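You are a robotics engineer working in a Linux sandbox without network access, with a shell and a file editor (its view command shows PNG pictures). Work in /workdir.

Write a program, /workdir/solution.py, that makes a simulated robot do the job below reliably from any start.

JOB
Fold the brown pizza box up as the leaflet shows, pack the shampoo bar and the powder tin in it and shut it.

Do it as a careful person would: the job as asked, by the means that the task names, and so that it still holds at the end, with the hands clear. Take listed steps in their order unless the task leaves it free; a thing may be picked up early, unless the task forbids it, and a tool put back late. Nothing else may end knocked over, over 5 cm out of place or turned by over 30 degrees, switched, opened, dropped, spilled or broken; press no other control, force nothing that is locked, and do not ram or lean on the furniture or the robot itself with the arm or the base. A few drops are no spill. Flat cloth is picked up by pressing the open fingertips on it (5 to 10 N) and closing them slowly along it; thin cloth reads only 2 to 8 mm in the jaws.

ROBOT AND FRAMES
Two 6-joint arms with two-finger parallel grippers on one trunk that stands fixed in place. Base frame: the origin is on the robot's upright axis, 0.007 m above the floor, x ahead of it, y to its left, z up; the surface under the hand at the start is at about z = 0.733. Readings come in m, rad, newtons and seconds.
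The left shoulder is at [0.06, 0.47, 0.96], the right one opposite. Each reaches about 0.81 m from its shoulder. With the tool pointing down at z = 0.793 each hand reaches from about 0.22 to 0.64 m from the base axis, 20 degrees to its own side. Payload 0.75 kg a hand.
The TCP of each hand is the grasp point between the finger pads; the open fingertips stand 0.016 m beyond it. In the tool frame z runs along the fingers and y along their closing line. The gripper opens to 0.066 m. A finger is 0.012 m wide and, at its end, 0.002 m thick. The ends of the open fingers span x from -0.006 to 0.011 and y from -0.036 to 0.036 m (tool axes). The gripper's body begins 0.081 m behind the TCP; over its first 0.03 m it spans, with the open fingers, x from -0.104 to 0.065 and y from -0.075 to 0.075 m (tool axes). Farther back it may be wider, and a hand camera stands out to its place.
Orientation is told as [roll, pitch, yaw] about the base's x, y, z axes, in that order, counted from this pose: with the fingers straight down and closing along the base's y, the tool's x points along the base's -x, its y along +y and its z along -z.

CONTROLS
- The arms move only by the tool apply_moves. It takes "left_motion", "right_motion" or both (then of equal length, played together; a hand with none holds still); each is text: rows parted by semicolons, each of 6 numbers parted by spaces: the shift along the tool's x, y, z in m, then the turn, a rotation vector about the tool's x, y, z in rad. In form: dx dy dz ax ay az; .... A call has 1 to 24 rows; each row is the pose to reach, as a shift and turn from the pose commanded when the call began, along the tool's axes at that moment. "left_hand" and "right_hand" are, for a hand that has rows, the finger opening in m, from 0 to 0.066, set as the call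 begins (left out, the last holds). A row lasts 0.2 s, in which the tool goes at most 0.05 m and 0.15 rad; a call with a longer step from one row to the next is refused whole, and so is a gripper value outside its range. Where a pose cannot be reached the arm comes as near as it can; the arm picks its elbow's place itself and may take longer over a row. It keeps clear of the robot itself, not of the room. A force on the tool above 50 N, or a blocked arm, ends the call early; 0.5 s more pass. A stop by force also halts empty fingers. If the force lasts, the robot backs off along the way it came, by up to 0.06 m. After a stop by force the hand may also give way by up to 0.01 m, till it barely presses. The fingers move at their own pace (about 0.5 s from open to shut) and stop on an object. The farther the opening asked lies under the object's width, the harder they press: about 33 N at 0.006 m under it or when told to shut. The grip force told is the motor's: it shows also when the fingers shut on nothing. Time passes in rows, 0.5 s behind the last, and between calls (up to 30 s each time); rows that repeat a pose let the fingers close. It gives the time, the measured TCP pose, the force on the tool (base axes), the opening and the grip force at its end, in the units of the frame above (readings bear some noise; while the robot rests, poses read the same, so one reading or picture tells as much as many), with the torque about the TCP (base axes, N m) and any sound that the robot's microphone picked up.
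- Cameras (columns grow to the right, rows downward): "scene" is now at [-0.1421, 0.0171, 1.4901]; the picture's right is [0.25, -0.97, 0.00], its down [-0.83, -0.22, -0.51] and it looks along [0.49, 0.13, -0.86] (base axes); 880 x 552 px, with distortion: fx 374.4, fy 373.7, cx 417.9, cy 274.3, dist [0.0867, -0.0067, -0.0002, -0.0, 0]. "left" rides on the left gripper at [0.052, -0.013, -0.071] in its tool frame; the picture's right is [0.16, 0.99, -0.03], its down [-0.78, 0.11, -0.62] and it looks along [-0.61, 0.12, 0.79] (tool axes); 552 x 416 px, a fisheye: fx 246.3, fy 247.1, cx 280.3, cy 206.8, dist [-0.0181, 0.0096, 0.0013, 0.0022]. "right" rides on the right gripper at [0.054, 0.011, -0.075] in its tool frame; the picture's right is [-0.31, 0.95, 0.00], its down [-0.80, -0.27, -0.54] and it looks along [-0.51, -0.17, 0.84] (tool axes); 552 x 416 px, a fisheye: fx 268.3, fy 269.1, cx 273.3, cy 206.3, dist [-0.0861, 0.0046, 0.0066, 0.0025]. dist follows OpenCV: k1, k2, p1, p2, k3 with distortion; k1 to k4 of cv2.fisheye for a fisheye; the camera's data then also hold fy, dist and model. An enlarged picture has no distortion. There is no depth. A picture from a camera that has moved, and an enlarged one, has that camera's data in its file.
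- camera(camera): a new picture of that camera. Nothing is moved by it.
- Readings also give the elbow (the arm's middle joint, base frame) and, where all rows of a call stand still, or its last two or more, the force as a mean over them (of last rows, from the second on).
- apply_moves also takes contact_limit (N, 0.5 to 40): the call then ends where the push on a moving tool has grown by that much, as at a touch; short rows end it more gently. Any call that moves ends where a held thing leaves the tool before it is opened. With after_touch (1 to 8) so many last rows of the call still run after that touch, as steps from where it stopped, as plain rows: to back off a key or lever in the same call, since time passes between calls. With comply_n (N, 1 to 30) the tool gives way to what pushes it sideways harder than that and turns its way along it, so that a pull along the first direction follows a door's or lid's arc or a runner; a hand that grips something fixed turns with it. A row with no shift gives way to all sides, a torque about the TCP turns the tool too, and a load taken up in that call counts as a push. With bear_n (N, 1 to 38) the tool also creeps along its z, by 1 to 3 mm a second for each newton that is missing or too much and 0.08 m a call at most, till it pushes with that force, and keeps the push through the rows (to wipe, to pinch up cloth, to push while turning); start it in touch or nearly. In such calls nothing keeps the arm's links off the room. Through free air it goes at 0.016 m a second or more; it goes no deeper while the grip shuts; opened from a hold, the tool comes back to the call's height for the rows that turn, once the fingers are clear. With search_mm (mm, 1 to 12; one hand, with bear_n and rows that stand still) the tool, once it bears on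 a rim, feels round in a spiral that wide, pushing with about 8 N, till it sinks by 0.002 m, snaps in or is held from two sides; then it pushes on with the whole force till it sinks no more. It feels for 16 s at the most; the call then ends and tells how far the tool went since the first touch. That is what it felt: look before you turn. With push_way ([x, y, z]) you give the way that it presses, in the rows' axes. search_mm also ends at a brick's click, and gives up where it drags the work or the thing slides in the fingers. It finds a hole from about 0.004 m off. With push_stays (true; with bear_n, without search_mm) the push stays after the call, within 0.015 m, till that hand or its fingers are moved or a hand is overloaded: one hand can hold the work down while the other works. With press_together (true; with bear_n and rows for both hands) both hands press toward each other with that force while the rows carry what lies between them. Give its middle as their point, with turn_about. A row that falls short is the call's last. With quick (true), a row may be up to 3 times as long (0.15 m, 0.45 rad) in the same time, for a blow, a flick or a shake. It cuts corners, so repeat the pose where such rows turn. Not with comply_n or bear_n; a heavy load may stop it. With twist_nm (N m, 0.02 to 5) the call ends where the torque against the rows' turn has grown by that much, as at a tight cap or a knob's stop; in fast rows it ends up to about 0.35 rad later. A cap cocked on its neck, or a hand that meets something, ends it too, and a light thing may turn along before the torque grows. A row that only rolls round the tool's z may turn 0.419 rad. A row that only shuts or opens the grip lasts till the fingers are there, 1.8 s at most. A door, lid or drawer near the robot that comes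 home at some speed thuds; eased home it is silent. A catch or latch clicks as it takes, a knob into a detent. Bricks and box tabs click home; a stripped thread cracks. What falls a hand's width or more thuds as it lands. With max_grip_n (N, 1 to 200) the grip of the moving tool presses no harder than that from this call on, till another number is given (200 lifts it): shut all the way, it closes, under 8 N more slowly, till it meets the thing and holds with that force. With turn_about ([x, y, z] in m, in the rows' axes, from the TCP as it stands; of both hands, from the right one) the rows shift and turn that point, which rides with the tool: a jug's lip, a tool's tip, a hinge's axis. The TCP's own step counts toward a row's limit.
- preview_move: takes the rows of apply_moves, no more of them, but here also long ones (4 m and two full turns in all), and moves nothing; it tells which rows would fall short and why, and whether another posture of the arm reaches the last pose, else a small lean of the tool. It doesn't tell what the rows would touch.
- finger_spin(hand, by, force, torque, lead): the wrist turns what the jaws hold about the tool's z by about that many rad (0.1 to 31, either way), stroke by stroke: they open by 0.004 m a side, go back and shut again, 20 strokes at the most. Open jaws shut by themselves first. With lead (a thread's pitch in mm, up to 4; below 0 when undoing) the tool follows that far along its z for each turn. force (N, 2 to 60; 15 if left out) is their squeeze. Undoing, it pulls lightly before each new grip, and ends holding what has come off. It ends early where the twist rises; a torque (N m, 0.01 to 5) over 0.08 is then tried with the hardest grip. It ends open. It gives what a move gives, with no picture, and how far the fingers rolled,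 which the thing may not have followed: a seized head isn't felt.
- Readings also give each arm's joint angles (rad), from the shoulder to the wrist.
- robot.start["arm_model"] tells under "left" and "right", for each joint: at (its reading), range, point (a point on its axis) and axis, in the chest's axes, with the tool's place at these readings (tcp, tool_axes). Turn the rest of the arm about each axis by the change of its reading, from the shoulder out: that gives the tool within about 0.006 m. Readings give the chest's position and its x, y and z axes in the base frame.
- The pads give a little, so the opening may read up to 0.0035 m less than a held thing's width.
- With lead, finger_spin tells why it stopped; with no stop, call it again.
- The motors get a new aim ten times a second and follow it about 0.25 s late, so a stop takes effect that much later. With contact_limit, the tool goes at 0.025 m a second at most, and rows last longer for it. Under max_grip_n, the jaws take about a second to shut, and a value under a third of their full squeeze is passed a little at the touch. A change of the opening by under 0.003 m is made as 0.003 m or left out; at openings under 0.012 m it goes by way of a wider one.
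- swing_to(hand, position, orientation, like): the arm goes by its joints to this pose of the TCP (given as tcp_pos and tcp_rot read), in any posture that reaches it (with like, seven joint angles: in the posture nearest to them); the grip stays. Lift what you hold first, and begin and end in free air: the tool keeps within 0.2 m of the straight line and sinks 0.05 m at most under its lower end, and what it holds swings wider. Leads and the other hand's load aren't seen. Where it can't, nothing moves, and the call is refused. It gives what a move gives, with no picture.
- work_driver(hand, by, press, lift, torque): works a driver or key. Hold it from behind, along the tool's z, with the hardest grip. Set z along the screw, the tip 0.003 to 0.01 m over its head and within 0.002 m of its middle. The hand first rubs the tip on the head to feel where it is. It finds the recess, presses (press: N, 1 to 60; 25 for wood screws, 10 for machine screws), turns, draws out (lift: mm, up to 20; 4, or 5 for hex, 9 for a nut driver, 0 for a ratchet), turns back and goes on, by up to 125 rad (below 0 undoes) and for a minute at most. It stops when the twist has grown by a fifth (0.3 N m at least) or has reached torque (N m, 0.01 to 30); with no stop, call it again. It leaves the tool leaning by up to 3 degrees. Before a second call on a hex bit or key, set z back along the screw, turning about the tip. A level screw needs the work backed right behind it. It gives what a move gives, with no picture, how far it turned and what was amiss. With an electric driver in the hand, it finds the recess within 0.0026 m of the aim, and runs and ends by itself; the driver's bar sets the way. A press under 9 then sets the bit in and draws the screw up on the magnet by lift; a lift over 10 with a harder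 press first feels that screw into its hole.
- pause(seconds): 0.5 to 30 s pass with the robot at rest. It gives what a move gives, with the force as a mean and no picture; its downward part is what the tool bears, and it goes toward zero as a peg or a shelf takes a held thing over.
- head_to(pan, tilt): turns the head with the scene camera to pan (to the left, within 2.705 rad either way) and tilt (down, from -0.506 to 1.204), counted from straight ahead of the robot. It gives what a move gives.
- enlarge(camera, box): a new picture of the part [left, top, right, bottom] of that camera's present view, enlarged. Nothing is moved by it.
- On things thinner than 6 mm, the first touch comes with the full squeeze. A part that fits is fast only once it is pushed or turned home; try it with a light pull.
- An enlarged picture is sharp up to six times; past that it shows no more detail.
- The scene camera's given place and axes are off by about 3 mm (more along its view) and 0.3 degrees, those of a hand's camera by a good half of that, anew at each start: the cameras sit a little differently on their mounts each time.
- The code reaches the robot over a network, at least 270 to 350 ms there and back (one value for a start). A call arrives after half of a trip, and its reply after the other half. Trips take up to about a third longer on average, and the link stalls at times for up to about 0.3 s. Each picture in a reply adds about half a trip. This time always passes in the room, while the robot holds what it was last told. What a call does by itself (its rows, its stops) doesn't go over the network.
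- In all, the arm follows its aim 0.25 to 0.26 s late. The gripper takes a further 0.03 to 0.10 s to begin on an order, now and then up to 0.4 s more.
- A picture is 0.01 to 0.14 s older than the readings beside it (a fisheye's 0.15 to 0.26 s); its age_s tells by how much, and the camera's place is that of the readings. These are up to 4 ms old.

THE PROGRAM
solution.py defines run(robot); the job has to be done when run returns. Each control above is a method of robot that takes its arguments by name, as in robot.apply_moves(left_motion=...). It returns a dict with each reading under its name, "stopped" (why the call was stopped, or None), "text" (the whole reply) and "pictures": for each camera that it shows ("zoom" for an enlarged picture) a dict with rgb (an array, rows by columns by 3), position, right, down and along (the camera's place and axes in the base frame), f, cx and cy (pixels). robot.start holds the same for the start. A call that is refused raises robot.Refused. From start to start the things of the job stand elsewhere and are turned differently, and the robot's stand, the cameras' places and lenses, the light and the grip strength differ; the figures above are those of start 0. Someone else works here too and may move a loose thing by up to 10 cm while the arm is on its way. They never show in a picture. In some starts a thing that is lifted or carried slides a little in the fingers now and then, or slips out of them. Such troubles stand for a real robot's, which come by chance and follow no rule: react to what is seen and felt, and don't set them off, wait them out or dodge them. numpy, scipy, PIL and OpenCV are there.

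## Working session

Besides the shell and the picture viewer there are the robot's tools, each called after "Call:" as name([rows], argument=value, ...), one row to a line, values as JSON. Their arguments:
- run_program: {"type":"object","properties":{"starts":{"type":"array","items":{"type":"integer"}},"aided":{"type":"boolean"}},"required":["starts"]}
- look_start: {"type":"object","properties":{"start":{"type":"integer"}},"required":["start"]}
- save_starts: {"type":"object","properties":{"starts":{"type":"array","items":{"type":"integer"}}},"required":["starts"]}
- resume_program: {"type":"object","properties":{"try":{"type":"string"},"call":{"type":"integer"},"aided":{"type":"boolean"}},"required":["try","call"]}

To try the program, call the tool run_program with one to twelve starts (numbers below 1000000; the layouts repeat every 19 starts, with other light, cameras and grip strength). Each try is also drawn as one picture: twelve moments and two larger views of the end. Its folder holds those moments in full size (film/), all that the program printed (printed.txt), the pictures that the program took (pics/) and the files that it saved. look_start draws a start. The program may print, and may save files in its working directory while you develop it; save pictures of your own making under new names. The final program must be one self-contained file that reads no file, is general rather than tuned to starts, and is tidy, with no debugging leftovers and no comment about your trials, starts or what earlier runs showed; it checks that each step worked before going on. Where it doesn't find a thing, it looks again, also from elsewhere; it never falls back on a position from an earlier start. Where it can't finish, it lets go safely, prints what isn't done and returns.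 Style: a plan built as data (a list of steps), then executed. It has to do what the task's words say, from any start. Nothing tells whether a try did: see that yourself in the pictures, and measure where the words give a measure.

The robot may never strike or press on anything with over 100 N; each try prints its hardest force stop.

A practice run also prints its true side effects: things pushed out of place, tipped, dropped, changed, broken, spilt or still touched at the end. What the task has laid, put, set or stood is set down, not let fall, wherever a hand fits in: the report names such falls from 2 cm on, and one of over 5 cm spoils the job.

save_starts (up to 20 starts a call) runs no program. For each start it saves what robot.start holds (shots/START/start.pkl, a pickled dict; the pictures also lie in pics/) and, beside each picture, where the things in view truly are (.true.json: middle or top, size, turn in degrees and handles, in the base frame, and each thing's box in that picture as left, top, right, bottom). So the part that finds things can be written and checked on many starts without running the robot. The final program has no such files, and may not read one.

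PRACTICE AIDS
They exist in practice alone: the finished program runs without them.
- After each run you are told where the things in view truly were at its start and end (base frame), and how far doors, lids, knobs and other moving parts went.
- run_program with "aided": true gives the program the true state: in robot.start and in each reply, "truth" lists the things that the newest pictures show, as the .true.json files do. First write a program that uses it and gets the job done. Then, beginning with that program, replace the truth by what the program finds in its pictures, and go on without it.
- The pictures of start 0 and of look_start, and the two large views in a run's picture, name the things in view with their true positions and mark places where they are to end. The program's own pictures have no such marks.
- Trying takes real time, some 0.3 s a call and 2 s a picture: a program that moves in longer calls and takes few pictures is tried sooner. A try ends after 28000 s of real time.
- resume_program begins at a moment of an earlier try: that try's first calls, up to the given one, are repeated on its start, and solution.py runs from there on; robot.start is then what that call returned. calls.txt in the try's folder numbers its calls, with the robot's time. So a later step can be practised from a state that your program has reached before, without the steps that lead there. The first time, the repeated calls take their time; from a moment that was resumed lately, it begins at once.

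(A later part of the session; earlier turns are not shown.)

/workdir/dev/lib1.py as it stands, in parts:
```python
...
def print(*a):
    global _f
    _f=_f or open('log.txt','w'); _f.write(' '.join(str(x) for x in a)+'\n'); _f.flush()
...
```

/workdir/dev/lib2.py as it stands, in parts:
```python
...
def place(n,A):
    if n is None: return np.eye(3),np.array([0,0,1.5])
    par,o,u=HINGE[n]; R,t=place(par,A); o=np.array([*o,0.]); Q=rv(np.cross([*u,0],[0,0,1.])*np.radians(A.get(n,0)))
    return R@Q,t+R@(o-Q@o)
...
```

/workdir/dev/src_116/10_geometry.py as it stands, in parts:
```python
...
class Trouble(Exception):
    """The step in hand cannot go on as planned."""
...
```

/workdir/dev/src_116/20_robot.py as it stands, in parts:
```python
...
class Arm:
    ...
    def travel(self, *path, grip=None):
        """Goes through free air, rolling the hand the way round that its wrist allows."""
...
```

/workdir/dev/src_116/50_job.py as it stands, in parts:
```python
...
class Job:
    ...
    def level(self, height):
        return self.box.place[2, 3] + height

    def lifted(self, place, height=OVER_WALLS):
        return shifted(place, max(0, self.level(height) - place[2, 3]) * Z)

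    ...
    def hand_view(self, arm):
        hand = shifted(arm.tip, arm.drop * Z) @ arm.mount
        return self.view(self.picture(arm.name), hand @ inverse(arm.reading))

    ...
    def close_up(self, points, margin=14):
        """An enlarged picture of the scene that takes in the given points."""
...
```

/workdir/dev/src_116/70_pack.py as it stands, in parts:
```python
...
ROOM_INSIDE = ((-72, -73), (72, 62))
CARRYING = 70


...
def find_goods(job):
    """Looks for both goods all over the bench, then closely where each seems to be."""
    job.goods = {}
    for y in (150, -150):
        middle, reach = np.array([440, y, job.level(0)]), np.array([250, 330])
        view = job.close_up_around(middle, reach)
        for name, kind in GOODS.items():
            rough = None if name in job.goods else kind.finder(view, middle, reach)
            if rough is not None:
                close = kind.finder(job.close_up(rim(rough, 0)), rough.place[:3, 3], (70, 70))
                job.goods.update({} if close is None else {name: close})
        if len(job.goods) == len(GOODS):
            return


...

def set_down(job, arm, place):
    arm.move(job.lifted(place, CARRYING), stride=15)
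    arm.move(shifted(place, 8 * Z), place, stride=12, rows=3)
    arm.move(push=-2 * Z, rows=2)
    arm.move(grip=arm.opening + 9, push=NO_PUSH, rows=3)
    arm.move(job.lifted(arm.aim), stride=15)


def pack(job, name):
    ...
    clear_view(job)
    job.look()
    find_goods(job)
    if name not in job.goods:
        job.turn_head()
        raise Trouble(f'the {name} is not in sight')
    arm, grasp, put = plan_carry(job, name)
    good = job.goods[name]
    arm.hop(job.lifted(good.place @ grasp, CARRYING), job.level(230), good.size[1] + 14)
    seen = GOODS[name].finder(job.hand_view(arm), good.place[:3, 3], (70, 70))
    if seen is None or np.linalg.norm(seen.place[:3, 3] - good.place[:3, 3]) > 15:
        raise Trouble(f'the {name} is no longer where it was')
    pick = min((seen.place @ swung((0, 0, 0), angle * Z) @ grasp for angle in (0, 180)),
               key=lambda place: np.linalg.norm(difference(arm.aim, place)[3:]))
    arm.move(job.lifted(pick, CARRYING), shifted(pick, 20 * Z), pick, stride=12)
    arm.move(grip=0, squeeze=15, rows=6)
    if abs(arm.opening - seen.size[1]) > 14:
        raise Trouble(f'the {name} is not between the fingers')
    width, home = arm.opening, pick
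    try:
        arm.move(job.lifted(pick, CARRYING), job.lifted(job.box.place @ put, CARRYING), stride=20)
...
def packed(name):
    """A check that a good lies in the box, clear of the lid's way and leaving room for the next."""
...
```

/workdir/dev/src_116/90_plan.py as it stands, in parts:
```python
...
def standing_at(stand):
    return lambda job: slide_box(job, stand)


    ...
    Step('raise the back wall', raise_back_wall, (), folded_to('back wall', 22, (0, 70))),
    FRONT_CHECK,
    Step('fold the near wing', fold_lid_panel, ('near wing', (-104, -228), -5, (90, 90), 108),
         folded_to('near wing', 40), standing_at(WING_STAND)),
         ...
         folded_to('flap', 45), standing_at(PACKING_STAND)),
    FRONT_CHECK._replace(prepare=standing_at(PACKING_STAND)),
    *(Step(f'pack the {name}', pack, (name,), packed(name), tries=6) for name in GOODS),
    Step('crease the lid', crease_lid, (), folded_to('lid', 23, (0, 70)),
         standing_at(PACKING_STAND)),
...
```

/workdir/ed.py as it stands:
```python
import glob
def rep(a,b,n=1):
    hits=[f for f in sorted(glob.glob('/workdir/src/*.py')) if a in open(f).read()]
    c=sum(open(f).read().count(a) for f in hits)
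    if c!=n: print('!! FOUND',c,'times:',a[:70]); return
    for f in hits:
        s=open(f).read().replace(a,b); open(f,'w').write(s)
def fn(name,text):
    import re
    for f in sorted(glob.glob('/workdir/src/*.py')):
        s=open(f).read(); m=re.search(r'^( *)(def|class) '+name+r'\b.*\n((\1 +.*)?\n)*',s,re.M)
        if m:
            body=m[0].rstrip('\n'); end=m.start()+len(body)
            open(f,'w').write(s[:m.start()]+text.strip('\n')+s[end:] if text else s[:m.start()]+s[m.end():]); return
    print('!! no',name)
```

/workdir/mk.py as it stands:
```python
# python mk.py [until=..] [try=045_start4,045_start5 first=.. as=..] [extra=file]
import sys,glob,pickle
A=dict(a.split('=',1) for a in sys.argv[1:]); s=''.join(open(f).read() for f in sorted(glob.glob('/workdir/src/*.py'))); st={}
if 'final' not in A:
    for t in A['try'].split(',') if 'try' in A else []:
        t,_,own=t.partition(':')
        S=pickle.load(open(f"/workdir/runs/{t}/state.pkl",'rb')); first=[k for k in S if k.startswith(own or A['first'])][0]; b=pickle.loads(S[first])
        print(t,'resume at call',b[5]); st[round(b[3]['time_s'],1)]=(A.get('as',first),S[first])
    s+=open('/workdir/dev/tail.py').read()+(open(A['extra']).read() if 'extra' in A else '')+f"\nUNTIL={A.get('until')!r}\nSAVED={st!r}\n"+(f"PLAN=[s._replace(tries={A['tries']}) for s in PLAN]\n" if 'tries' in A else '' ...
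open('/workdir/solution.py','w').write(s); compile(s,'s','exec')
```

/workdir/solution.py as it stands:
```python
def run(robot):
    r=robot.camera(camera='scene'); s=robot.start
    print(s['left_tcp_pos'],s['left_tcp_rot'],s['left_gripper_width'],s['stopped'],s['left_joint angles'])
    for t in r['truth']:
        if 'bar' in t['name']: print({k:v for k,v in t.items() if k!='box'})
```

Call:
resume_program(try="116_start208", call=679, aided=true)

```text
start 208: the program ran to its end; ended at 1379 s after 1 calls; force stops 0; side effects: shampoo bar is still touched; picture: runs/117_start208/film.png
truly, at the start (base frame, m): brown pizza box middle [0.345, -0.057, 0.734], turned -154.0 degrees; shampoo bar middle [0.299, 0.353, 0.747], turned -17.0 degrees; brown pizza box inside top [0.346, -0.059, 0.736], turned -154.0 degrees; powder tin middle [0.415, 0.307, 0.747], turned 126.0 degrees; brown pizza box right side middle [0.25, -0.103, 0.734], turned to -0.0 degrees (shut 90.0, open 0.0); brown pizza box front wall middle [0.301, 0.034, 0.734], turned to -0.0 degrees (shut 90.0, open 0.0); brown pizza box right front ear middle [0.206, -0.011, 0.734], turned to -0.0 degrees (shut 90.0, open 0.0); brown pizza box wall top middle [0.289, 0.058, 0.734], turned to -0.0 degrees (shut 90.0, open 0.0); brown pizza box inner wall middle [0.278, 0.083, 0.734], turned to 0.0 degrees (shut 90.0, open 0.0); brown pizza box right back ear middle [0.294, -0.193, 0.734], turned to 0.0 degrees (shut 90.0, open 0.0); brown pizza box back wall middle [0.389, -0.148, 0.734], turned to -0.0 degrees (shut 90.0, open 0.0); brown pizza box left side middle [0.44, -0.011, 0.734], turned to -0.0 degrees (shut 90.0, open 0.0); brown pizza box left front ear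 middle [0.395, 0.081, 0.734], turned to -0.0 degrees (shut 90.0, open 0.0); goods tray middle [0.35, 0.326, 0.739], turned -100.0 degrees; brown pizza box left back ear middle [0.484, -0.101, 0.734], turned to 0.0 degrees (shut 90.0, open 0.0); brown pizza box lid middle [0.431, -0.234, 0.734], turned to 0.0 degrees (shut 90.0, open 0.0)
truly, at the end (base frame, m): brown pizza box middle [0.397, -0.12, 0.734], turned -164.0 degrees; shampoo bar middle [0.341, -0.024, 0.796], turned 93.0 degrees; brown pizza box inside top [0.398, -0.122, 0.736], turned -164.0 degrees; powder tin middle [0.415, 0.307, 0.747], turned 126.0 degrees; brown pizza box wall top middle [0.377, -0.049, 0.782], turned to 94.2 degrees (shut 90.0, open 0.0); brown pizza box right front ear middle [0.327, -0.063, 0.758], turned to 89.6 degrees (shut 90.0, open 0.0); brown pizza box front wall middle [0.377, -0.046, 0.758], turned to 89.4 degrees (shut 90.0, open 0.0); brown pizza box inner wall middle [0.378, -0.053, 0.758], turned to 84.9 degrees (shut 90.0, open 0.0); brown pizza box left front ear middle [0.428, -0.035, 0.758], turned to 89.6 degrees (shut 90.0, open 0.0); brown pizza box right side middle [0.319, -0.142, 0.758], turned to 89.8 degrees (shut 90.0, open 0.0); brown pizza box left side middle [0.476, -0.098, 0.758], turned to 89.8 degrees (shut 90.0, open 0.0); brown pizza box right back ear middle [0.365, -0.207, 0.758], turned to 84.8 degrees (shut 90.0, open 0.0); brown pizza box left back ear middle [0.47, -0.178, 0.758], turned to 84.8 degrees (shut 90.0, open 0.0); brown pizza box back wall middle [0.423, -0.213, 0.747], turned to 32.3 degrees (shut 90.0, open 0.0); brown pizza box right lid wing middle [0.37, -0.305, 0.815], turned to 94.1 degrees (shut 90.0, open 0.0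); brown pizza box lid middle [0.445, -0.291, 0.798], turned to -0.3 degrees (shut 90.0, open 0.0)
truly, parts that move: brown pizza box right side turns from 90 (shut) to 0 (open) degrees: -0 at the start, -0 to 136.9 on the way, 89.8 at the end; brown pizza box front wall turns from 90 (shut) to 0 (open) degrees: -0 at the start, -4.1 to 90.7 on the way, 89.4 at the end; brown pizza box right front ear turns from 90 (shut) to 0 (open) degrees: -0 at the start, -6.1 to 148.7 on the way, 89.6 at the end; brown pizza box wall top turns from 90 (shut) to 0 (open) degrees: -0 at the start, -0 to 97.2 on the way, 94.2 at the end; brown pizza box inner wall turns from 90 (shut) to 0 (open) degrees: 0 at the start, 0 to 108.5 on the way, 84.9 at the end; brown pizza box right back ear turns from 90 (shut) to 0 (open) degrees: 0 at the start, -6.1 to 153.6 on the way, 84.8 at the end; brown pizza box back wall turns from 90 (shut) to 0 (open) degrees: -0 at the start, -1.5 to 89.9 on the way, 32.3 at the end; brown pizza box left side turns from 90 (shut) to 0 (open) degrees: -0 at the start, -0 to 149.7 on the way, 89.8 at the end
[0.3397, -0.0341, 0.8115] [0.054, 0.026, -1.522] 0.0468 None [1.086, 0.99, 0.0, 0.798, -0.061, 1.356, -0.426]
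{'name': 'shampoo bar', 'centre': [0.341, -0.024, 0.796], 'size': [0.069, 0.046, 0.021], 'yaw': 93.0, 'tilt': 10, 'foot_top_z': [0.782, 0.811]}
```

```bash
cd /workdir && cat > e47.py <<'EOF'
import sys; sys.path.insert(0,'/workdir')
from ed import *
rep("CARRYING = 70\n","HOVERING, CARRYING = 70, 95\nNEARBY = (70, 70)\n")
rep("rough.place[:3, 3], (70, 70))","rough.place[:3, 3], NEARBY)")
rep('''def set_down(job, arm, place):''','''def spot_good(job, arm, name):
    """Where a good lies now that the hand is over it.

    If the hand's camera cannot make it out, the hand makes way for the scene camera.
    """
    good, finder, over = job.goods[name], GOODS[name].finder, arm.aim
    middle = good.place[:3, 3]
    seen = finder(job.hand_view(arm), middle, NEARBY)
    if seen is None:
        arm.travel(job.lifted(over, 230))
        seen = finder(job.close_up(rim(good, 0)), middle, NEARBY)
        arm.hop(over, job.level(0))
    if seen is None or np.linalg.norm(seen.place[:3, 3] - middle) > 15:
        raise Trouble(f'the {name} is not to be seen where it was')
    return seen


def set_down(job, arm, place):''')
rep('''    arm.hop(job.lifted(good.place @ grasp, CARRYING), job.level(230), good.size[1] + 14)
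    seen = GOODS[name].finder(job.hand_view(arm), good.place[:3, 3], (70, 70))
    if seen is None or np.linalg.norm(seen.place[:3, 3] - good.place[:3, 3]) > 15:
        raise Trouble(f'the {name} is no longer where it was')
''','''    arm.hop(job.lifted(good.place @ grasp, HOVERING), job.level(230), good.size[1] + 14)
    seen = spot_good(job, arm, name)
''')
rep("""    *(Step(f'pack the {name}', pack, (name,), packed(name), tries=6) for name in GOODS),
""","""    *(Step(f'pack the {name}', pack, (name,), packed(name), standing_at(PACKING_STAND), tries=7)
      for name in GOODS),
""")
rep("    FRONT_CHECK._replace(prepare=standing_at(PACKING_STAND)),\n","    FRONT_CHECK,\n")
EOF
python e47.py; python mk.py final=1; awk 'length>102{print FNR": "length}' solution.py; cp solution.py dev/final_118.py; rm -rf dev/src_118; cp -r src dev/src_118; python -c "print([(n,n%19) for n in range(214,224)])"
```

```text
[(214, 5), (215, 6), (216, 7), (217, 8), (218, 9), (219, 10), (220, 11), (221, 12), (222, 13), (223, 14)]
```

Call:
run_program(starts=[205,208,214,215,216,217,218,219,220,221,222,223])

```text
start 205: the program ran to its end; ended at 1446 s after 733 calls; force stops 0; side effects: none; picture: runs/118_start205/film.png
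truly, at the start (base frame, m): brown pizza box middle [0.413, -0.088, 0.733], turned -178.0 degrees; shampoo bar middle [0.458, 0.24, 0.745], turned 7.0 degrees; brown pizza box inside top [0.413, -0.09, 0.734], turned -178.0 degrees; powder tin middle [0.378, 0.234, 0.746], turned 151.0 degrees; brown pizza box right side middle [0.308, -0.091, 0.733], turned to -0.0 degrees (shut 90.0, open 0.0); brown pizza box right back ear middle [0.311, -0.192, 0.733], turned to 0.0 degrees (shut 90.0, open 0.0); goods tray middle [0.425, 0.244, 0.737], turned 74.0 degrees; brown pizza box back wall middle [0.417, -0.189, 0.733], turned to -0.0 degrees (shut 90.0, open 0.0); brown pizza box right front ear middle [0.304, 0.011, 0.733], turned to -0.0 degrees (shut 90.0, open 0.0); brown pizza box front wall middle [0.41, 0.013, 0.733], turned to -0.0 degrees (shut 90.0, open 0.0); brown pizza box inner wall middle [0.408, 0.067, 0.733], turned to 0.0 degrees (shut 90.0, open 0.0); brown pizza box right lid wing middle [0.325, -0.29, 0.733], turned to 0.0 degrees (shut 90.0, open 0.0); brown pizza box wall top middle [0.409, 0.04, 0.733], turned to -0.0 degrees (shut 90.0, open 0.0); brown pizza box lid middle [0.42, -0.284, 0.733], turned to 0.0 degrees (shut 90.0, open 0.0); brown pizza box left side middle [0.519, -0.084, 0.733], turned to -0.0 degrees (shut 90.0, open 0.0); brown pizza box left back ear middle [0.522, -0.184, 0.733], turned to 0.0 degrees (shut 90.0, open 0.0)
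truly, at the end (base frame, m): brown pizza box middle [0.376, -0.049, 0.733], turned -176.0 degrees; brown pizza box inside top [0.376, -0.051, 0.734], turned -176.0 degrees; powder tin middle [0.411, -0.078, 0.745], turned -174.0 degrees; laundry tub middle [0.598, 0.442, 0.774], turned -90.0 degrees; checked towel middle [0.62, 0.464, 0.764], its own corners [[0.514, 0.451, 0.736], [0.585, 0.367, 0.742], [0.751, 0.558, 0.817], [0.548, 0.432, 0.803]], 18% lying open; goods tray middle [0.425, 0.244, 0.737], turned 74.0 degrees
truly, parts that move: brown pizza box right side turns from 90 (shut) to 0 (open) degrees: -0 at the start, -0 to 141.3 on the way, 89.8 at the end; brown pizza box right back ear turns from 90 (shut) to 0 (open) degrees: 0 at the start, -16.5 to 153.4 on the way, 89.4 at the end; brown pizza box back wall turns from 90 (shut) to 0 (open) degrees: -0 at the start, -2.7 to 90.5 on the way, 87.5 at the end; brown pizza box right front ear turns from 90 (shut) to 0 (open) degrees: -0 at the start, -16.6 to 150.9 on the way, 89.6 at the end; brown pizza box front wall turns from 90 (shut) to 0 (open) degrees: -0 at the start, -3.6 to 90.8 on the way, 89.4 at the end; brown pizza box inner wall turns from 90 (shut) to 0 (open) degrees: 0 at the start, 0 to 107.4 on the way, 84.3 at the end; brown pizza box right lid wing turns from 90 (shut) to 0 (open) degrees: 0 at the start, 0 to 168.5 on the way, 92.2 at the end; brown pizza box wall top turns from 90 (shut) to 0 (open) degrees: -0 at the start, -0.1 to 98.1 on the way, 94.8 at the end
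The box is folded, packed and shut.

start 208: the program ran to its end; ended at 1503 s after 735 calls; force stops 0; side effects: none; picture: runs/118_start208/film.png
truly, at the start (base frame, m): brown pizza box middle [0.345, -0.057, 0.734], turned -154.0 degrees; shampoo bar middle [0.299, 0.353, 0.747], turned -17.0 degrees; brown pizza box inside top [0.346, -0.059, 0.736], turned -154.0 degrees; powder tin middle [0.415, 0.307, 0.747], turned 126.0 degrees; brown pizza box right side middle [0.25, -0.103, 0.734], turned to -0.0 degrees (shut 90.0, open 0.0); brown pizza box front wall middle [0.301, 0.034, 0.734], turned to -0.0 degrees (shut 90.0, open 0.0); brown pizza box right front ear middle [0.206, -0.011, 0.734], turned to -0.0 degrees (shut 90.0, open 0.0); brown pizza box wall top middle [0.289, 0.058, 0.734], turned to -0.0 degrees (shut 90.0, open 0.0); brown pizza box inner wall middle [0.278, 0.083, 0.734], turned to 0.0 degrees (shut 90.0, open 0.0); brown pizza box right back ear middle [0.294, -0.193, 0.734], turned to 0.0 degrees (shut 90.0, open 0.0); brown pizza box back wall middle [0.389, -0.148, 0.734], turned to -0.0 degrees (shut 90.0, open 0.0); brown pizza box left side middle [0.44, -0.011, 0.734], turned to -0.0 degrees (shut 90.0, open 0.0); brown pizza box left front ear middle [0.395, 0.081, 0.734], turned to -0.0 degrees (shut 90.0, open 0.0); goods tray middle [0.35, 0.326, 0.739], turned -100.0 degrees; brown pizza box left back ear middle [0.484, -0.101, 0.734], turned to 0.0 degrees (shut 90.0, open 0.0); brown pizza box lid middle [0.431, -0.234, 0.734], turned to 0.0 degrees (shut 90.0, open 0.0)
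truly, at the end (base frame, m): brown pizza box middle [0.369, -0.049, 0.734], turned -179.0 degrees; brown pizza box inside top [0.369, -0.051, 0.736], turned -179.0 degrees; powder tin middle [0.403, -0.059, 0.746], turned 97.0 degrees; laundry tub middle [0.483, 0.549, 0.774], turned -77.0 degrees; checked towel middle [0.5, 0.581, 0.764], its own corners [[0.415, 0.548, 0.737], [0.496, 0.474, 0.749], [0.605, 0.696, 0.824], [0.437, 0.527, 0.798]], 17% lying open; goods tray middle [0.349, 0.326, 0.739], turned -100.0 degrees
truly, parts that move: brown pizza box right side turns from 90 (shut) to 0 (open) degrees: -0 at the start, -0 to 137.6 on the way, 89.8 at the end; brown pizza box front wall turns from 90 (shut) to 0 (open) degrees: -0 at the start, -2.7 to 90.7 on the way, 89.4 at the end; brown pizza box right front ear turns from 90 (shut) to 0 (open) degrees: -0 at the start, -7.5 to 149.5 on the way, 89.6 at the end; brown pizza box wall top turns from 90 (shut) to 0 (open) degrees: -0 at the start, -0 to 98.6 on the way, 94.1 at the end; brown pizza box inner wall turns from 90 (shut) to 0 (open) degrees: 0 at the start, 0 to 108.9 on the way, 85 at the end; brown pizza box right back ear turns from 90 (shut) to 0 (open) degrees: 0 at the start, -7.5 to 154.1 on the way, 89.4 at the end; brown pizza box back wall turns from 90 (shut) to 0 (open) degrees: -0 at the start, -1.1 to 90.6 on the way, 87.5 at the end; brown pizza box left side turns from 90 (shut) to 0 (open) degrees: -0 at the start, -0 to 143.5 on the way, 89.8 at the end
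The box is folded, packed and shut.

start 214: the program ran to its end; ended at 1515 s after 723 calls; force stops 0; side effects: none; picture: runs/118_start214/film.png
truly, at the start (base frame, m): brown pizza box middle [0.338, -0.111, 0.741], turned -166.0 degrees; shampoo bar middle [0.477, 0.174, 0.753], turned -84.0 degrees; brown pizza box inside top [0.338, -0.113, 0.742], turned -166.0 degrees; powder tin middle [0.567, 0.21, 0.753], turned -62.0 degrees; brown pizza box left back ear middle [0.465, -0.183, 0.741], turned to 0.0 degrees (shut 90.0, open 0.0); brown pizza box back wall middle [0.362, -0.209, 0.741], turned to -0.0 degrees (shut 90.0, open 0.0); brown pizza box left lid wing middle [0.479, -0.282, 0.741], turned to 0.0 degrees (shut 90.0, open 0.0); brown pizza box lid middle [0.386, -0.302, 0.741], turned to 0.0 degrees (shut 90.0, open 0.0); brown pizza box left side middle [0.44, -0.086, 0.741], turned to -0.0 degrees (shut 90.0, open 0.0); goods tray middle [0.511, 0.192, 0.746], turned -87.0 degrees; brown pizza box inner wall middle [0.3, 0.039, 0.741], turned to 0.0 degrees (shut 90.0, open 0.0); brown pizza box left front ear middle [0.415, 0.014, 0.741], turned to -0.0 degrees (shut 90.0, open 0.0); brown pizza box lid flap middle [0.408, -0.39, 0.741], turned to 0.0 degrees (shut 90.0, open 0.0); brown pizza box right back ear middle [0.26, -0.234, 0.741], turned to 0.0 degrees (shut 90.0, open 0.0); brown pizza box right lid wing middle [0.294, -0.328, 0.741], turned to 0.0 degrees (shut 90.0, open 0.0); brown pizza box wall top middle [0.307, 0.013, 0.741], turned to -0.0 degrees (shut 90.0, open 0.0)
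truly, at the end (base frame, m): brown pizza box middle [0.371, -0.007, 0.741], turned -174.0 degrees; brown pizza box inside top [0.372, -0.009, 0.742], turned -174.0 degrees; powder tin middle [0.409, -0.014, 0.752], turned -115.0 degrees; laundry tub middle [0.595, 0.452, 0.782], turned -87.0 degrees; checked towel middle [0.614, 0.477, 0.769], its own corners [[0.535, 0.453, 0.744], [0.594, 0.38, 0.762], [0.722, 0.561, 0.83], [0.593, 0.425, 0.77]], 17% lying open
truly, parts that move: brown pizza box left back ear turns from 90 (shut) to 0 (open) degrees: 0 at the start, -36.7 to 154.7 on the way, 89.4 at the end; brown pizza box back wall turns from 90 (shut) to 0 (open) degrees: -0 at the start, -2.7 to 90.6 on the way, 87.5 at the end; brown pizza box left lid wing turns from 90 (shut) to 0 (open) degrees: 0 at the start, -0.7 to 167.9 on the way, 92.8 at the end; brown pizza box lid turns from 90 (shut) to 0 (open) degrees: 0 at the start, -2.7 to 94.8 on the way, 94.8 at the end; brown pizza box left side turns from 90 (shut) to 0 (open) degrees: -0 at the start, -0 to 146.1 on the way, 89.8 at the end; brown pizza box inner wall turns from 90 (shut) to 0 (open) degrees: 0 at the start, -0.3 to 111.9 on the way, 84.3 at the end; brown pizza box left front ear turns from 90 (shut) to 0 (open) degrees: -0 at the start, -36.7 to 152.9 on the way, 89.6 at the end; brown pizza box lid flap turns from 90 (shut) to 0 (open) degrees: 0 at the start, -19.6 to 125.5 on the way, 84.8 at the end
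The box is folded, packed and shut.

start 215: the program ran to its end; ended at 1438 s after 753 calls; force stops 0; side effects: none; picture: runs/118_start215/film.png
truly, at the start (base frame, m): brown pizza box middle [0.471, -0.109, 0.74], turned 178.0 degrees; shampoo bar middle [0.306, 0.166, 0.753], turned 77.0 degrees; brown pizza box inside top [0.471, -0.111, 0.742], turned 178.0 degrees; powder tin middle [0.29, 0.252, 0.753], turned -161.0 degrees; goods tray middle [0.312, 0.216, 0.745], turned 10.0 degrees; brown pizza box right back ear middle [0.362, -0.205, 0.74], turned to 0.0 degrees (shut 90.0, open 0.0); brown pizza box right side middle [0.366, -0.105, 0.74], turned to -0.0 degrees (shut 90.0, open 0.0); brown pizza box right front ear middle [0.37, -0.003, 0.74], turned to -0.0 degrees (shut 90.0, open 0.0); brown pizza box back wall middle [0.468, -0.21, 0.74], turned to -0.0 degrees (shut 90.0, open 0.0); brown pizza box right lid wing middle [0.369, -0.305, 0.74], turned to 0.0 degrees (shut 90.0, open 0.0); brown pizza box inner wall middle [0.477, 0.046, 0.74], turned to 0.0 degrees (shut 90.0, open 0.0); brown pizza box lid middle [0.464, -0.305, 0.74], turned to 0.0 degrees (shut 90.0, open 0.0); brown pizza box wall top middle [0.476, 0.019, 0.74], turned to -0.0 degrees (shut 90.0, open 0.0); brown pizza box front wall middle [0.475, -0.008, 0.74], turned to -0.0 degrees (shut 90.0, open 0.0); brown pizza box left back ear middle [0.573, -0.213, 0.74], turned to 0.0 degrees (shut 90.0, open 0.0); brown pizza box left side middle [0.577, -0.113, 0.74], turned to -0.0 degrees (shut 90.0, open 0.0)
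truly, at the end (base frame, m): brown pizza box middle [0.363, -0.033, 0.74], turned -178.0 degrees; shampoo bar middle [0.338, -0.019, 0.751], turned 94.0 degrees; brown pizza box inside top [0.363, -0.035, 0.742], turned -178.0 degrees; powder tin middle [0.393, -0.045, 0.751], turned 171.0 degrees; laundry tub middle [0.526, 0.444, 0.783], turned -75.0 degrees; checked towel middle [0.545, 0.469, 0.767], its own corners [[0.469, 0.434, 0.744], [0.537, 0.375, 0.759], [0.641, 0.568, 0.809], [0.504, 0.409, 0.788]], 18% lying open; goods tray middle [0.312, 0.216, 0.745], turned 10.0 degrees
truly, parts that move: brown pizza box right back ear turns from 90 (shut) to 0 (open) degrees: 0 at the start, -10.9 to 153.6 on the way, 89.4 at the end; brown pizza box right side turns from 90 (shut) to 0 (open) degrees: -0 at the start, -0 to 140 on the way, 89.8 at the end; brown pizza box right front ear turns from 90 (shut) to 0 (open) degrees: -0 at the start, -10.9 to 149.9 on the way, 89.6 at the end; brown pizza box back wall turns from 90 (shut) to 0 (open) degrees: -0 at the start, -2.2 to 90.5 on the way, 87.5 at the end; brown pizza box right lid wing turns from 90 (shut) to 0 (open) degrees: 0 at the start, 0 to 167 on the way, 91.9 at the end; brown pizza box inner wall turns from 90 (shut) to 0 (open) degrees: 0 at the start, 0 to 106.4 on the way, 84.3 at the end; brown pizza box lid turns from 90 (shut) to 0 (open) degrees: 0 at the start, -2.6 to 94.9 on the way, 94.9 at the end; brown pizza box wall top turns from 90 (shut) to 0 (open) degrees: -0 at the start, -0 to 97.8 on the way, 94.8 at the end
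Trying to crease the far wing: the check did not pass.
The box is folded, packed and shut.

start 216: the program ran to its end; ended at 1527 s after 732 calls; force stops 0; side effects: none; picture: runs/118_start216/film.png
truly, at the start (base frame, m): brown pizza box middle [0.335, -0.117, 0.737], turned -166.0 degrees; shampoo bar middle [0.417, 0.14, 0.749], turned 120.0 degrees; brown pizza box inside top [0.335, -0.118, 0.739], turned -166.0 degrees; powder tin middle [0.512, 0.115, 0.749], turned 125.0 degrees; brown pizza box right side middle [0.232, -0.141, 0.737], turned to -0.0 degrees (shut 90.0, open 0.0); brown pizza box inner wall middle [0.299, 0.034, 0.737], turned to 0.0 degrees (shut 90.0, open 0.0); brown pizza box back wall middle [0.359, -0.215, 0.737], turned to -0.0 degrees (shut 90.0, open 0.0); goods tray middle [0.463, 0.139, 0.742], turned -92.0 degrees; brown pizza box right back ear middle [0.256, -0.239, 0.737], turned to 0.0 degrees (shut 90.0, open 0.0); brown pizza box wall top middle [0.305, 0.008, 0.737], turned to -0.0 degrees (shut 90.0, open 0.0); brown pizza box front wall middle [0.311, -0.019, 0.737], turned to -0.0 degrees (shut 90.0, open 0.0); brown pizza box left side middle [0.438, -0.092, 0.737], turned to -0.0 degrees (shut 90.0, open 0.0); brown pizza box left front ear middle [0.414, 0.008, 0.737], turned to -0.0 degrees (shut 90.0, open 0.0); brown pizza box right front ear middle [0.208, -0.042, 0.737], turned to -0.0 degrees (shut 90.0, open 0.0); brown pizza box left back ear middle [0.461, -0.189, 0.737], turned to 0.0 degrees (shut 90.0, open 0.0); brown pizza box lid middle [0.381, -0.307, 0.737], turned to 0.0 degrees (shut 90.0, open 0.0)
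truly, at the end (base frame, m): brown pizza box middle [0.366, -0.04, 0.737], turned 175.0 degrees; shampoo bar middle [0.346, -0.024, 0.748], turned 84.0 degrees; brown pizza box inside top [0.366, -0.042, 0.739], turned 175.0 degrees; powder tin middle [0.397, -0.079, 0.748], turned 153.0 degrees; leaflet middle [0.612, -0.31, 0.868], turned -106.0 degrees; laundry tub middle [0.624, 0.332, 0.778], turned -99.0 degrees; teal t-shirt middle [0.438, -0.838, 0.771], its own corners (two of the hem, then the upper outer ends) [[0.439, -0.921, 0.742], [0.432, -0.85, 0.741], [0.547, -0.807, 0.741], [0.355, -0.883, 0.741]], the middle of its top edge [0.474, -0.765, 0.745], 19% lying open
truly, parts that move: brown pizza box right side turns from 90 (shut) to 0 (open) degrees: -0 at the start, -0 to 138.4 on the way, 89.7 at the end; brown pizza box inner wall turns from 90 (shut) to 0 (open) degrees: 0 at the start, 0 to 108.4 on the way, 85 at the end; brown pizza box back wall turns from 90 (shut) to 0 (open) degrees: -0 at the start, -2.1 to 90.6 on the way, 87.5 at the end; brown pizza box right back ear turns from 90 (shut) to 0 (open) degrees: 0 at the start, -7.6 to 153.3 on the way, 89.4 at the end; brown pizza box wall top turns from 90 (shut) to 0 (open) degrees: -0 at the start, -0 to 97.1 on the way, 94.1 at the end; brown pizza box front wall turns from 90 (shut) to 0 (open) degrees: -0 at the start, -0.5 to 90.7 on the way, 89.4 at the end; brown pizza box left side turns from 90 (shut) to 0 (open) degrees: -0 at the start, -0 to 144 on the way, 89.7 at the end; brown pizza box left front ear turns from 90 (shut) to 0 (open) degrees: -0 at the start, -21.4 to 152.8 on the way, 89.6 at the end
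The box is folded, packed and shut.

start 217: the program ran to its end; ended at 532 s after 295 calls; force stops 0; side effects: trial box back is still touched; trial box right back ear is still touched; picture: runs/118_start217/film.png
truly, at the start (base frame, m): brown pizza box middle [0.43, -0.122, 0.743], turned -145.0 degrees; shampoo bar middle [0.397, 0.113, 0.755], turned -122.0 degrees; brown pizza box inside top [0.431, -0.123, 0.744], turned -145.0 degrees; powder tin middle [0.334, 0.134, 0.756], turned -135.0 degrees; goods tray middle [0.376, 0.123, 0.747], turned 89.0 degrees; brown pizza box right side middle [0.343, -0.181, 0.743], turned to 0.0 degrees (shut 90.0, open 0.0); brown pizza box inner wall middle [0.342, 0.006, 0.743], turned to -0.0 degrees (shut 90.0, open 0.0); brown pizza box right front ear middle [0.285, -0.097, 0.743], turned to -0.0 degrees (shut 90.0, open 0.0); brown pizza box wall top middle [0.357, -0.016, 0.743], turned to -0.0 degrees (shut 90.0, open 0.0); brown pizza box left front ear middle [0.459, 0.023, 0.743], turned to -0.0 degrees (shut 90.0, open 0.0); brown pizza box front wall middle [0.373, -0.038, 0.743], turned to 0.0 degrees (shut 90.0, open 0.0); brown pizza box right back ear middle [0.4, -0.264, 0.743], turned to 0.0 degrees (shut 90.0, open 0.0); brown pizza box back wall middle [0.487, -0.205, 0.743], turned to -0.0 degrees (shut 90.0, open 0.0); brown pizza box left side middle [0.517, -0.062, 0.743], turned to 0.0 degrees (shut 90.0, open 0.0); brown pizza box right lid wing middle [0.464, -0.34, 0.743], turned to 0.0 degrees (shut 90.0, open 0.0); laundry tub middle [0.396, 0.422, 0.783], turned -58.0 degrees
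truly, at the end (base frame, m): brown pizza box middle [0.393, -0.622, 1.004], turned 90.0 degrees; shampoo bar middle [0.397, 0.113, 0.755], turned -122.0 degrees; powder tin middle [0.334, 0.134, 0.756], turned -135.0 degrees; brown pizza box right back ear middle [0.295, -0.519, 1.031], turned to 8.2 degrees (shut 90.0, open 0.0); brown pizza box right side middle [0.394, -0.517, 1.016], turned to 14.8 degrees (shut 90.0, open 0.0); brown pizza box right lid wing middle [0.195, -0.526, 1.019], turned to -0.0 degrees (shut 90.0, open 0.0); brown pizza box back wall middle [0.293, -0.622, 1.013], turned to -5.9 degrees (shut 90.0, open 0.0); brown pizza box lid middle [0.197, -0.621, 1.014], turned to -0.3 degrees (shut 90.0, open 0.0); brown pizza box right front ear middle [0.496, -0.518, 1.004], turned to 0.3 degrees (shut 90.0, open 0.0); brown pizza box left back ear middle [0.296, -0.714, 1.033], turned to -11.9 degrees (shut 90.0, open 0.0); brown pizza box left side middle [0.395, -0.709, 1.024], turned to 78.8 degrees (shut 90.0, open 0.0); brown pizza box front wall middle [0.493, -0.622, 0.993], turned to -0.8 degrees (shut 90.0, open 0.0); brown pizza box lid flap middle [0.106, -0.62, 1.014], turned to -0.0 degrees (shut 90.0, open 0.0); brown pizza box left lid wing middle [0.194, -0.716, 1.009], turned to 0.7 degrees (shut 90.0, open 0.0); brown pizza box wall top middle [0.52, -0.622, 0.989], turned to 0.3 degrees (shut 90.0, open 0.0); brown pizza box inner wall middle [0.547, -0.622, 0.986], turned to 0.3 degrees (shut 90.0, open 0.0)
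truly, parts that move: brown pizza box right side turns from 90 (shut) to 0 (open) degrees: 0 at the start, -0.3 to 49.1 on the way, 14.8 at the end; brown pizza box inner wall turns from 90 (shut) to 0 (open) degrees: -0 at the start, -0 to 0.3 on the way, 0.3 at the end; brown pizza box right front ear turns from 90 (shut) to 0 (open) degrees: -0 at the start, -0 to 1.2 on the way, 0.3 at the end; brown pizza box wall top turns from 90 (shut) to 0 (open) degrees: -0 at the start, -0 to 0.5 on the way, 0.3 at the end; brown pizza box left front ear turns from 90 (shut) to 0 (open) degrees: -0 at the start, -18.4 to -0 on the way, -11.9 at the end; brown pizza box front wall turns from 90 (shut) to 0 (open) degrees: 0 at the start, -0.8 to 1 on the way, -0.8 at the end; brown pizza box right back ear turns from 90 (shut) to 0 (open) degrees: 0 at the start, -1.5 to 23.7 on the way, 8.2 at the end; brown pizza box back wall turns from 90 (shut) to 0 (open) degrees: -0 at the start, -5.9 to 0.1 on the way, -5.9 at the end
Trying to raise the near side: the box is not to be made out.
Trying to raise the near side: the box is not to be made out.
Trying to raise the near side: the box is not to be made out.
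Trying to raise the near side: the box is not to be made out.
Not done: raise the near side; crease the near side; fold the far front ear in; fold the far back ear in; fold the near front ear in; fold the near back ear in; raise the front wall; roll and lock the front wall; raise the back wall; see that the front wall holds; fold the near wing; fold the far wing; crease the far wing; crease the near wing; raise the back wall anew; see that the front wall holds; fold the flap; see that the front wall holds; pack the bar; pack the tin; crease the lid; shut the lid.

start 218: the program ran to its end; ended at 1455 s after 747 calls; force stops 0; side effects: none; picture: runs/118_start218/film.png
truly, at the start (base frame, m): brown pizza box middle [0.453, -0.006, 0.744], turned -168.0 degrees; shampoo bar middle [0.356, 0.249, 0.757], turned 20.0 degrees; brown pizza box inside top [0.453, -0.007, 0.746], turned -168.0 degrees; powder tin middle [0.446, 0.269, 0.757], turned 40.0 degrees; brown pizza box right side middle [0.35, -0.027, 0.744], turned to -0.0 degrees (shut 90.0, open 0.0); brown pizza box right back ear middle [0.37, -0.125, 0.744], turned to 0.0 degrees (shut 90.0, open 0.0); brown pizza box right front ear middle [0.329, 0.073, 0.744], turned to -0.0 degrees (shut 90.0, open 0.0); goods tray middle [0.402, 0.263, 0.749], turned -69.0 degrees; brown pizza box back wall middle [0.473, -0.104, 0.744], turned to -0.0 degrees (shut 90.0, open 0.0); brown pizza box front wall middle [0.433, 0.093, 0.744], turned to -0.0 degrees (shut 90.0, open 0.0); brown pizza box wall top middle [0.427, 0.12, 0.744], turned to -0.0 degrees (shut 90.0, open 0.0); laundry tub middle [0.545, 0.524, 0.782], turned -78.0 degrees; brown pizza box right lid wing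 middle [0.4, -0.22, 0.744], turned to 0.0 degrees (shut 90.0, open 0.0); brown pizza box inner wall middle [0.422, 0.146, 0.744], turned to 0.0 degrees (shut 90.0, open 0.0); brown pizza box left side middle [0.557, 0.016, 0.744], turned to -0.0 degrees (shut 90.0, open 0.0); checked towel middle [0.562, 0.553, 0.771], its own corners [[0.49, 0.516, 0.748], [0.558, 0.457, 0.765], [0.684, 0.642, 0.795], [0.505, 0.499, 0.792]], 19% lying open
truly, at the end (base frame, m): brown pizza box middle [0.37, -0.036, 0.744], turned -176.0 degrees; brown pizza box inside top [0.37, -0.038, 0.746], turned -176.0 degrees; powder tin middle [0.403, -0.044, 0.756], turned 15.0 degrees; laundry tub middle [0.545, 0.524, 0.782], turned -78.0 degrees; checked towel middle [0.562, 0.553, 0.771], its own corners [[0.49, 0.516, 0.748], [0.558, 0.457, 0.765], [0.684, 0.642, 0.795], [0.505, 0.499, 0.792]], 19% lying open; goods tray middle [0.401, 0.263, 0.749], turned -69.0 degrees
truly, parts that move: brown pizza box right side turns from 90 (shut) to 0 (open) degrees: -0 at the start, -0 to 141.4 on the way, 89.8 at the end; brown pizza box right back ear turns from 90 (shut) to 0 (open) degrees: 0 at the start, -15.7 to 153.8 on the way, 89.4 at the end; brown pizza box right front ear turns from 90 (shut) to 0 (open) degrees: -0 at the start, -15.7 to 148.7 on the way, 89.6 at the end; brown pizza box back wall turns from 90 (shut) to 0 (open) degrees: -0 at the start, -2.2 to 90.5 on the way, 87.5 at the end; brown pizza box front wall turns from 90 (shut) to 0 (open) degrees: -0 at the start, -3.3 to 90.7 on the way, 89.4 at the end; brown pizza box wall top turns from 90 (shut) to 0 (open) degrees: -0 at the start, -0.1 to 98.1 on the way, 94.9 at the end; brown pizza box right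 lid wing turns from 90 (shut) to 0 (open) degrees: 0 at the start, 0 to 169.5 on the way, 92.6 at the end; brown pizza box inner wall turns from 90 (shut) to 0 (open) degrees: 0 at the start, 0 to 109.1 on the way, 84.3 at the end
The box is folded, packed and shut.

start 219: the program ran to its end; ended at 1485 s after 726 calls; force stops 0; side effects: none; picture: runs/118_start219/film.png
truly, at the start (base frame, m): brown pizza box middle [0.449, -0.085, 0.748], turned 144.0 degrees; shampoo bar middle [0.378, 0.162, 0.76], turned -104.0 degrees; brown pizza box inside top [0.448, -0.086, 0.749], turned 144.0 degrees; powder tin middle [0.457, 0.185, 0.76], turned 168.0 degrees; brown pizza box right back ear middle [0.305, -0.103, 0.748], turned to 0.0 degrees (shut 90.0, open 0.0); brown pizza box right side middle [0.364, -0.022, 0.748], turned to -0.0 degrees (shut 90.0, open 0.0); brown pizza box back wall middle [0.39, -0.166, 0.748], turned to -0.0 degrees (shut 90.0, open 0.0); goods tray middle [0.414, 0.156, 0.753], turned -82.0 degrees; brown pizza box right lid wing middle [0.254, -0.189, 0.748], turned to 0.0 degrees (shut 90.0, open 0.0); brown pizza box lid middle [0.333, -0.243, 0.748], turned to 0.0 degrees (shut 90.0, open 0.0); brown pizza box right front ear middle [0.425, 0.06, 0.748], turned to -0.0 degrees (shut 90.0, open 0.0); brown pizza box front wall middle [0.509, -0.003, 0.748], turned to -0.0 degrees (shut 90.0, open 0.0); brown pizza box left back ear middle [0.475, -0.228, 0.748], turned to 0.0 degrees (shut 90.0, open 0.0); brown pizza box left side middle [0.534, -0.147, 0.748], turned to -0.0 degrees (shut 90.0, open 0.0); brown pizza box wall top middle [0.525, 0.019, 0.748], turned to -0.0 degrees (shut 90.0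, open 0.0); brown pizza box left lid wing middle [0.408, -0.302, 0.748], turned to 0.0 degrees (shut 90.0, open 0.0)
truly, at the end (base frame, m): brown pizza box middle [0.365, -0.04, 0.748], turned -176.0 degrees; brown pizza box inside top [0.365, -0.042, 0.749], turned -176.0 degrees; powder tin middle [0.401, -0.071, 0.759], turned 68.0 degrees
truly, parts that move: brown pizza box right back ear turns from 90 (shut) to 0 (open) degrees: 0 at the start, -20 to 153.7 on the way, 89.4 at the end; brown pizza box right side turns from 90 (shut) to 0 (open) degrees: -0 at the start, -0 to 143.8 on the way, 89.8 at the end; brown pizza box back wall turns from 90 (shut) to 0 (open) degrees: -0 at the start, -2.4 to 90.6 on the way, 87.5 at the end; brown pizza box right lid wing turns from 90 (shut) to 0 (open) degrees: 0 at the start, 0 to 168.1 on the way, 92.6 at the end; brown pizza box lid turns from 90 (shut) to 0 (open) degrees: 0 at the start, -2.7 to 94.9 on the way, 94.9 at the end; brown pizza box right front ear turns from 90 (shut) to 0 (open) degrees: -0 at the start, -20.1 to 149.3 on the way, 89.6 at the end; brown pizza box front wall turns from 90 (shut) to 0 (open) degrees: -0 at the start, -2.7 to 90.7 on the way, 89.4 at the end; brown pizza box left back ear turns from 90 (shut) to 0 (open) degrees: 0 at the start, -20.5 to 155.2 on the way, 89.4 at the end
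The box is folded, packed and shut.

start 220: the program ran to its end; ended at 1467 s after 713 calls; force stops 0; side effects: none; picture: runs/118_start220/film.png
truly, at the start (base frame, m): brown pizza box middle [0.347, -0.2, 0.75], turned -172.0 degrees; shampoo bar middle [0.338, 0.121, 0.763], turned -148.0 degrees; brown pizza box inside top [0.347, -0.202, 0.752], turned -172.0 degrees; powder tin middle [0.41, 0.182, 0.763], turned 169.0 degrees; brown pizza box back wall middle [0.361, -0.3, 0.75], turned to -0.0 degrees (shut 90.0, open 0.0); brown pizza box left back ear middle [0.465, -0.285, 0.75], turned to 0.0 degrees (shut 90.0, open 0.0); brown pizza box lid middle [0.374, -0.394, 0.75], turned to 0.0 degrees (shut 90.0, open 0.0); brown pizza box left side middle [0.452, -0.185, 0.75], turned to -0.0 degrees (shut 90.0, open 0.0); brown pizza box left lid wing middle [0.469, -0.384, 0.75], turned to 0.0 degrees (shut 90.0, open 0.0); brown pizza box right back ear middle [0.257, -0.314, 0.75], turned to 0.0 degrees (shut 90.0, open 0.0); brown pizza box right lid wing middle [0.281, -0.411, 0.75], turned to 0.0 degrees (shut 90.0, open 0.0); brown pizza box right side middle [0.242, -0.215, 0.75], turned to -0.0 degrees (shut 90.0, open 0.0); brown pizza box lid flap middle [0.387, -0.484, 0.75], turned to 0.0 degrees (shut 90.0, open 0.0); leaflet middle [0.618, -0.114, 0.882], turned -85.0 degrees; brown pizza box front wall middle [0.333, -0.1, 0.75], turned to -0.0 degrees (shut 90.0, open 0.0); brown pizza box left front ear middle [0.437, -0.084, 0.75], turned to -0.0 degrees (shut 90.0, open 0.0)
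truly, at the end (base frame, m): brown pizza box middle [0.354, -0.07, 0.75], turned -177.0 degrees; brown pizza box inside top [0.354, -0.072, 0.752], turned -177.0 degrees; powder tin middle [0.39, -0.102, 0.763], turned 82.0 degrees; laundry tub middle [0.544, 0.37, 0.795], turned -86.0 degrees; checked towel middle [0.565, 0.395, 0.776], its own corners [[0.47, 0.371, 0.754], [0.548, 0.296, 0.762], [0.689, 0.479, 0.786], [0.507, 0.347, 0.811]], 20% lying open; brown pizza box right back ear middle [0.304, -0.146, 0.774], turned to 89.4 degrees (shut 90.0, open 0.0); brown pizza box back wall middle [0.358, -0.148, 0.775], turned to 87.5 degrees (shut 90.0, open 0.0)
truly, parts that move: brown pizza box back wall turns from 90 (shut) to 0 (open) degrees: -0 at the start, -2.6 to 90.5 on the way, 87.5 at the end; brown pizza box left back ear turns from 90 (shut) to 0 (open) degrees: 0 at the start, -8.9 to 154.2 on the way, 89.4 at the end; brown pizza box lid turns from 90 (shut) to 0 (open) degrees: 0 at the start, -0.1 to 94.9 on the way, 94.9 at the end; brown pizza box left side turns from 90 (shut) to 0 (open) degrees: -0 at the start, -0 to 139.1 on the way, 89.7 at the end; brown pizza box left lid wing turns from 90 (shut) to 0 (open) degrees: 0 at the start, -0.1 to 161.9 on the way, 90.7 at the end; brown pizza box right back ear turns from 90 (shut) to 0 (open) degrees: 0 at the start, -4.6 to 153.3 on the way, 89.4 at the end; brown pizza box right lid wing turns from 90 (shut) to 0 (open) degrees: 0 at the start, 0 to 168.5 on the way, 92 at the end; brown pizza box right side turns from 90 (shut) to 0 (open) degrees: -0 at the start, -0 to 136.9 on the way, 89.7 at the end
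The box is folded, packed and shut.

start 221: the program ran to its end; ended at 1606 s after 777 calls; force stops 0; side effects: none; picture: runs/118_start221/film.png
truly, at the start (base frame, m): brown pizza box middle [0.407, -0.24, 0.737], turned 165.0 degrees; shampoo bar middle [0.451, 0.083, 0.749], turned -129.0 degrees; brown pizza box inside top [0.406, -0.242, 0.739], turned 165.0 degrees; powder tin middle [0.372, 0.098, 0.751], turned 11.0 degrees; brown pizza box right side middle [0.305, -0.212, 0.737], turned to -0.0 degrees (shut 90.0, open 0.0); brown pizza box right back ear middle [0.278, -0.309, 0.737], turned to 0.0 degrees (shut 90.0, open 0.0); brown pizza box back wall middle [0.38, -0.337, 0.737], turned to -0.0 degrees (shut 90.0, open 0.0); brown pizza box right front ear middle [0.332, -0.113, 0.737], turned to -0.0 degrees (shut 90.0, open 0.0); brown pizza box front wall middle [0.433, -0.143, 0.737], turned to -0.0 degrees (shut 90.0, open 0.0); goods tray middle [0.41, 0.085, 0.742], turned 104.0 degrees; brown pizza box wall top middle [0.441, -0.116, 0.737], turned to -0.0 degrees (shut 90.0, open 0.0); brown pizza box left side middle [0.508, -0.268, 0.737], turned to -0.0 degrees (shut 90.0, open 0.0); brown pizza box inner wall middle [0.448, -0.09, 0.737], turned to 0.0 degrees (shut 90.0, open 0.0); brown pizza box left back ear middle [0.482, -0.365, 0.737], turned to 0.0 degrees (shut 90.0, open 0.0); brown pizza box right lid wing middle [0.262, -0.407, 0.737], turned to 0.0 degrees (shut 90.0, open 0.0); brown pizza box lid middle [0.354, -0.429, 0.737], turned to 0.0 degrees (shut 90.0, open 0.0)
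truly, at the end (base frame, m): brown pizza box middle [0.359, -0.105, 0.737], turned -177.0 degrees; shampoo bar middle [0.337, -0.102, 0.749], turned -88.0 degrees; brown pizza box inside top [0.36, -0.107, 0.739], turned -177.0 degrees; powder tin middle [0.391, -0.12, 0.75], turned -61.0 degrees; checked towel middle [0.577, 0.333, 0.769], its own corners [[0.487, 0.31, 0.741], [0.562, 0.235, 0.749], [0.685, 0.429, 0.819], [0.535, 0.28, 0.788]], 19% lying open; brown pizza box right back ear middle [0.309, -0.181, 0.762], turned to 89.4 degrees (shut 90.0, open 0.0); brown pizza box back wall middle [0.363, -0.183, 0.762], turned to 87.5 degrees (shut 90.0, open 0.0); laundry tub middle [0.559, 0.308, 0.782], turned -88.0 degrees
truly, parts that move: brown pizza box right side turns from 90 (shut) to 0 (open) degrees: -0 at the start, -0 to 144.9 on the way, 89.8 at the end; brown pizza box right back ear turns from 90 (shut) to 0 (open) degrees: 0 at the start, -25.5 to 153.9 on the way, 89.4 at the end; brown pizza box back wall turns from 90 (shut) to 0 (open) degrees: -0 at the start, -2.5 to 90.6 on the way, 87.5 at the end; brown pizza box right front ear turns from 90 (shut) to 0 (open) degrees: -0 at the start, -25.5 to 149 on the way, 89.6 at the end; brown pizza box front wall turns from 90 (shut) to 0 (open) degrees: -0 at the start, -2 to 90.9 on the way, 89.4 at the end; brown pizza box wall top turns from 90 (shut) to 0 (open) degrees: -0 at the start, -0.1 to 98.5 on the way, 94.6 at the end; brown pizza box left side turns from 90 (shut) to 0 (open) degrees: -0 at the start, -0 to 148.2 on the way, 89.8 at the end; brown pizza box inner wall turns from 90 (shut) to 0 (open) degrees: 0 at the start, 0 to 108 on the way, 84.6 at the end
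Trying to fold the far wing: the check did not pass.
Trying to fold the far wing: the check did not pass.
Trying to pack the bar: the bar has slipped out of the fingers.
The box is folded, packed and shut.

start 222: the program ran to its end; ended at 1425 s after 719 calls; force stops 0; side effects: none; picture: runs/118_start222/film.png
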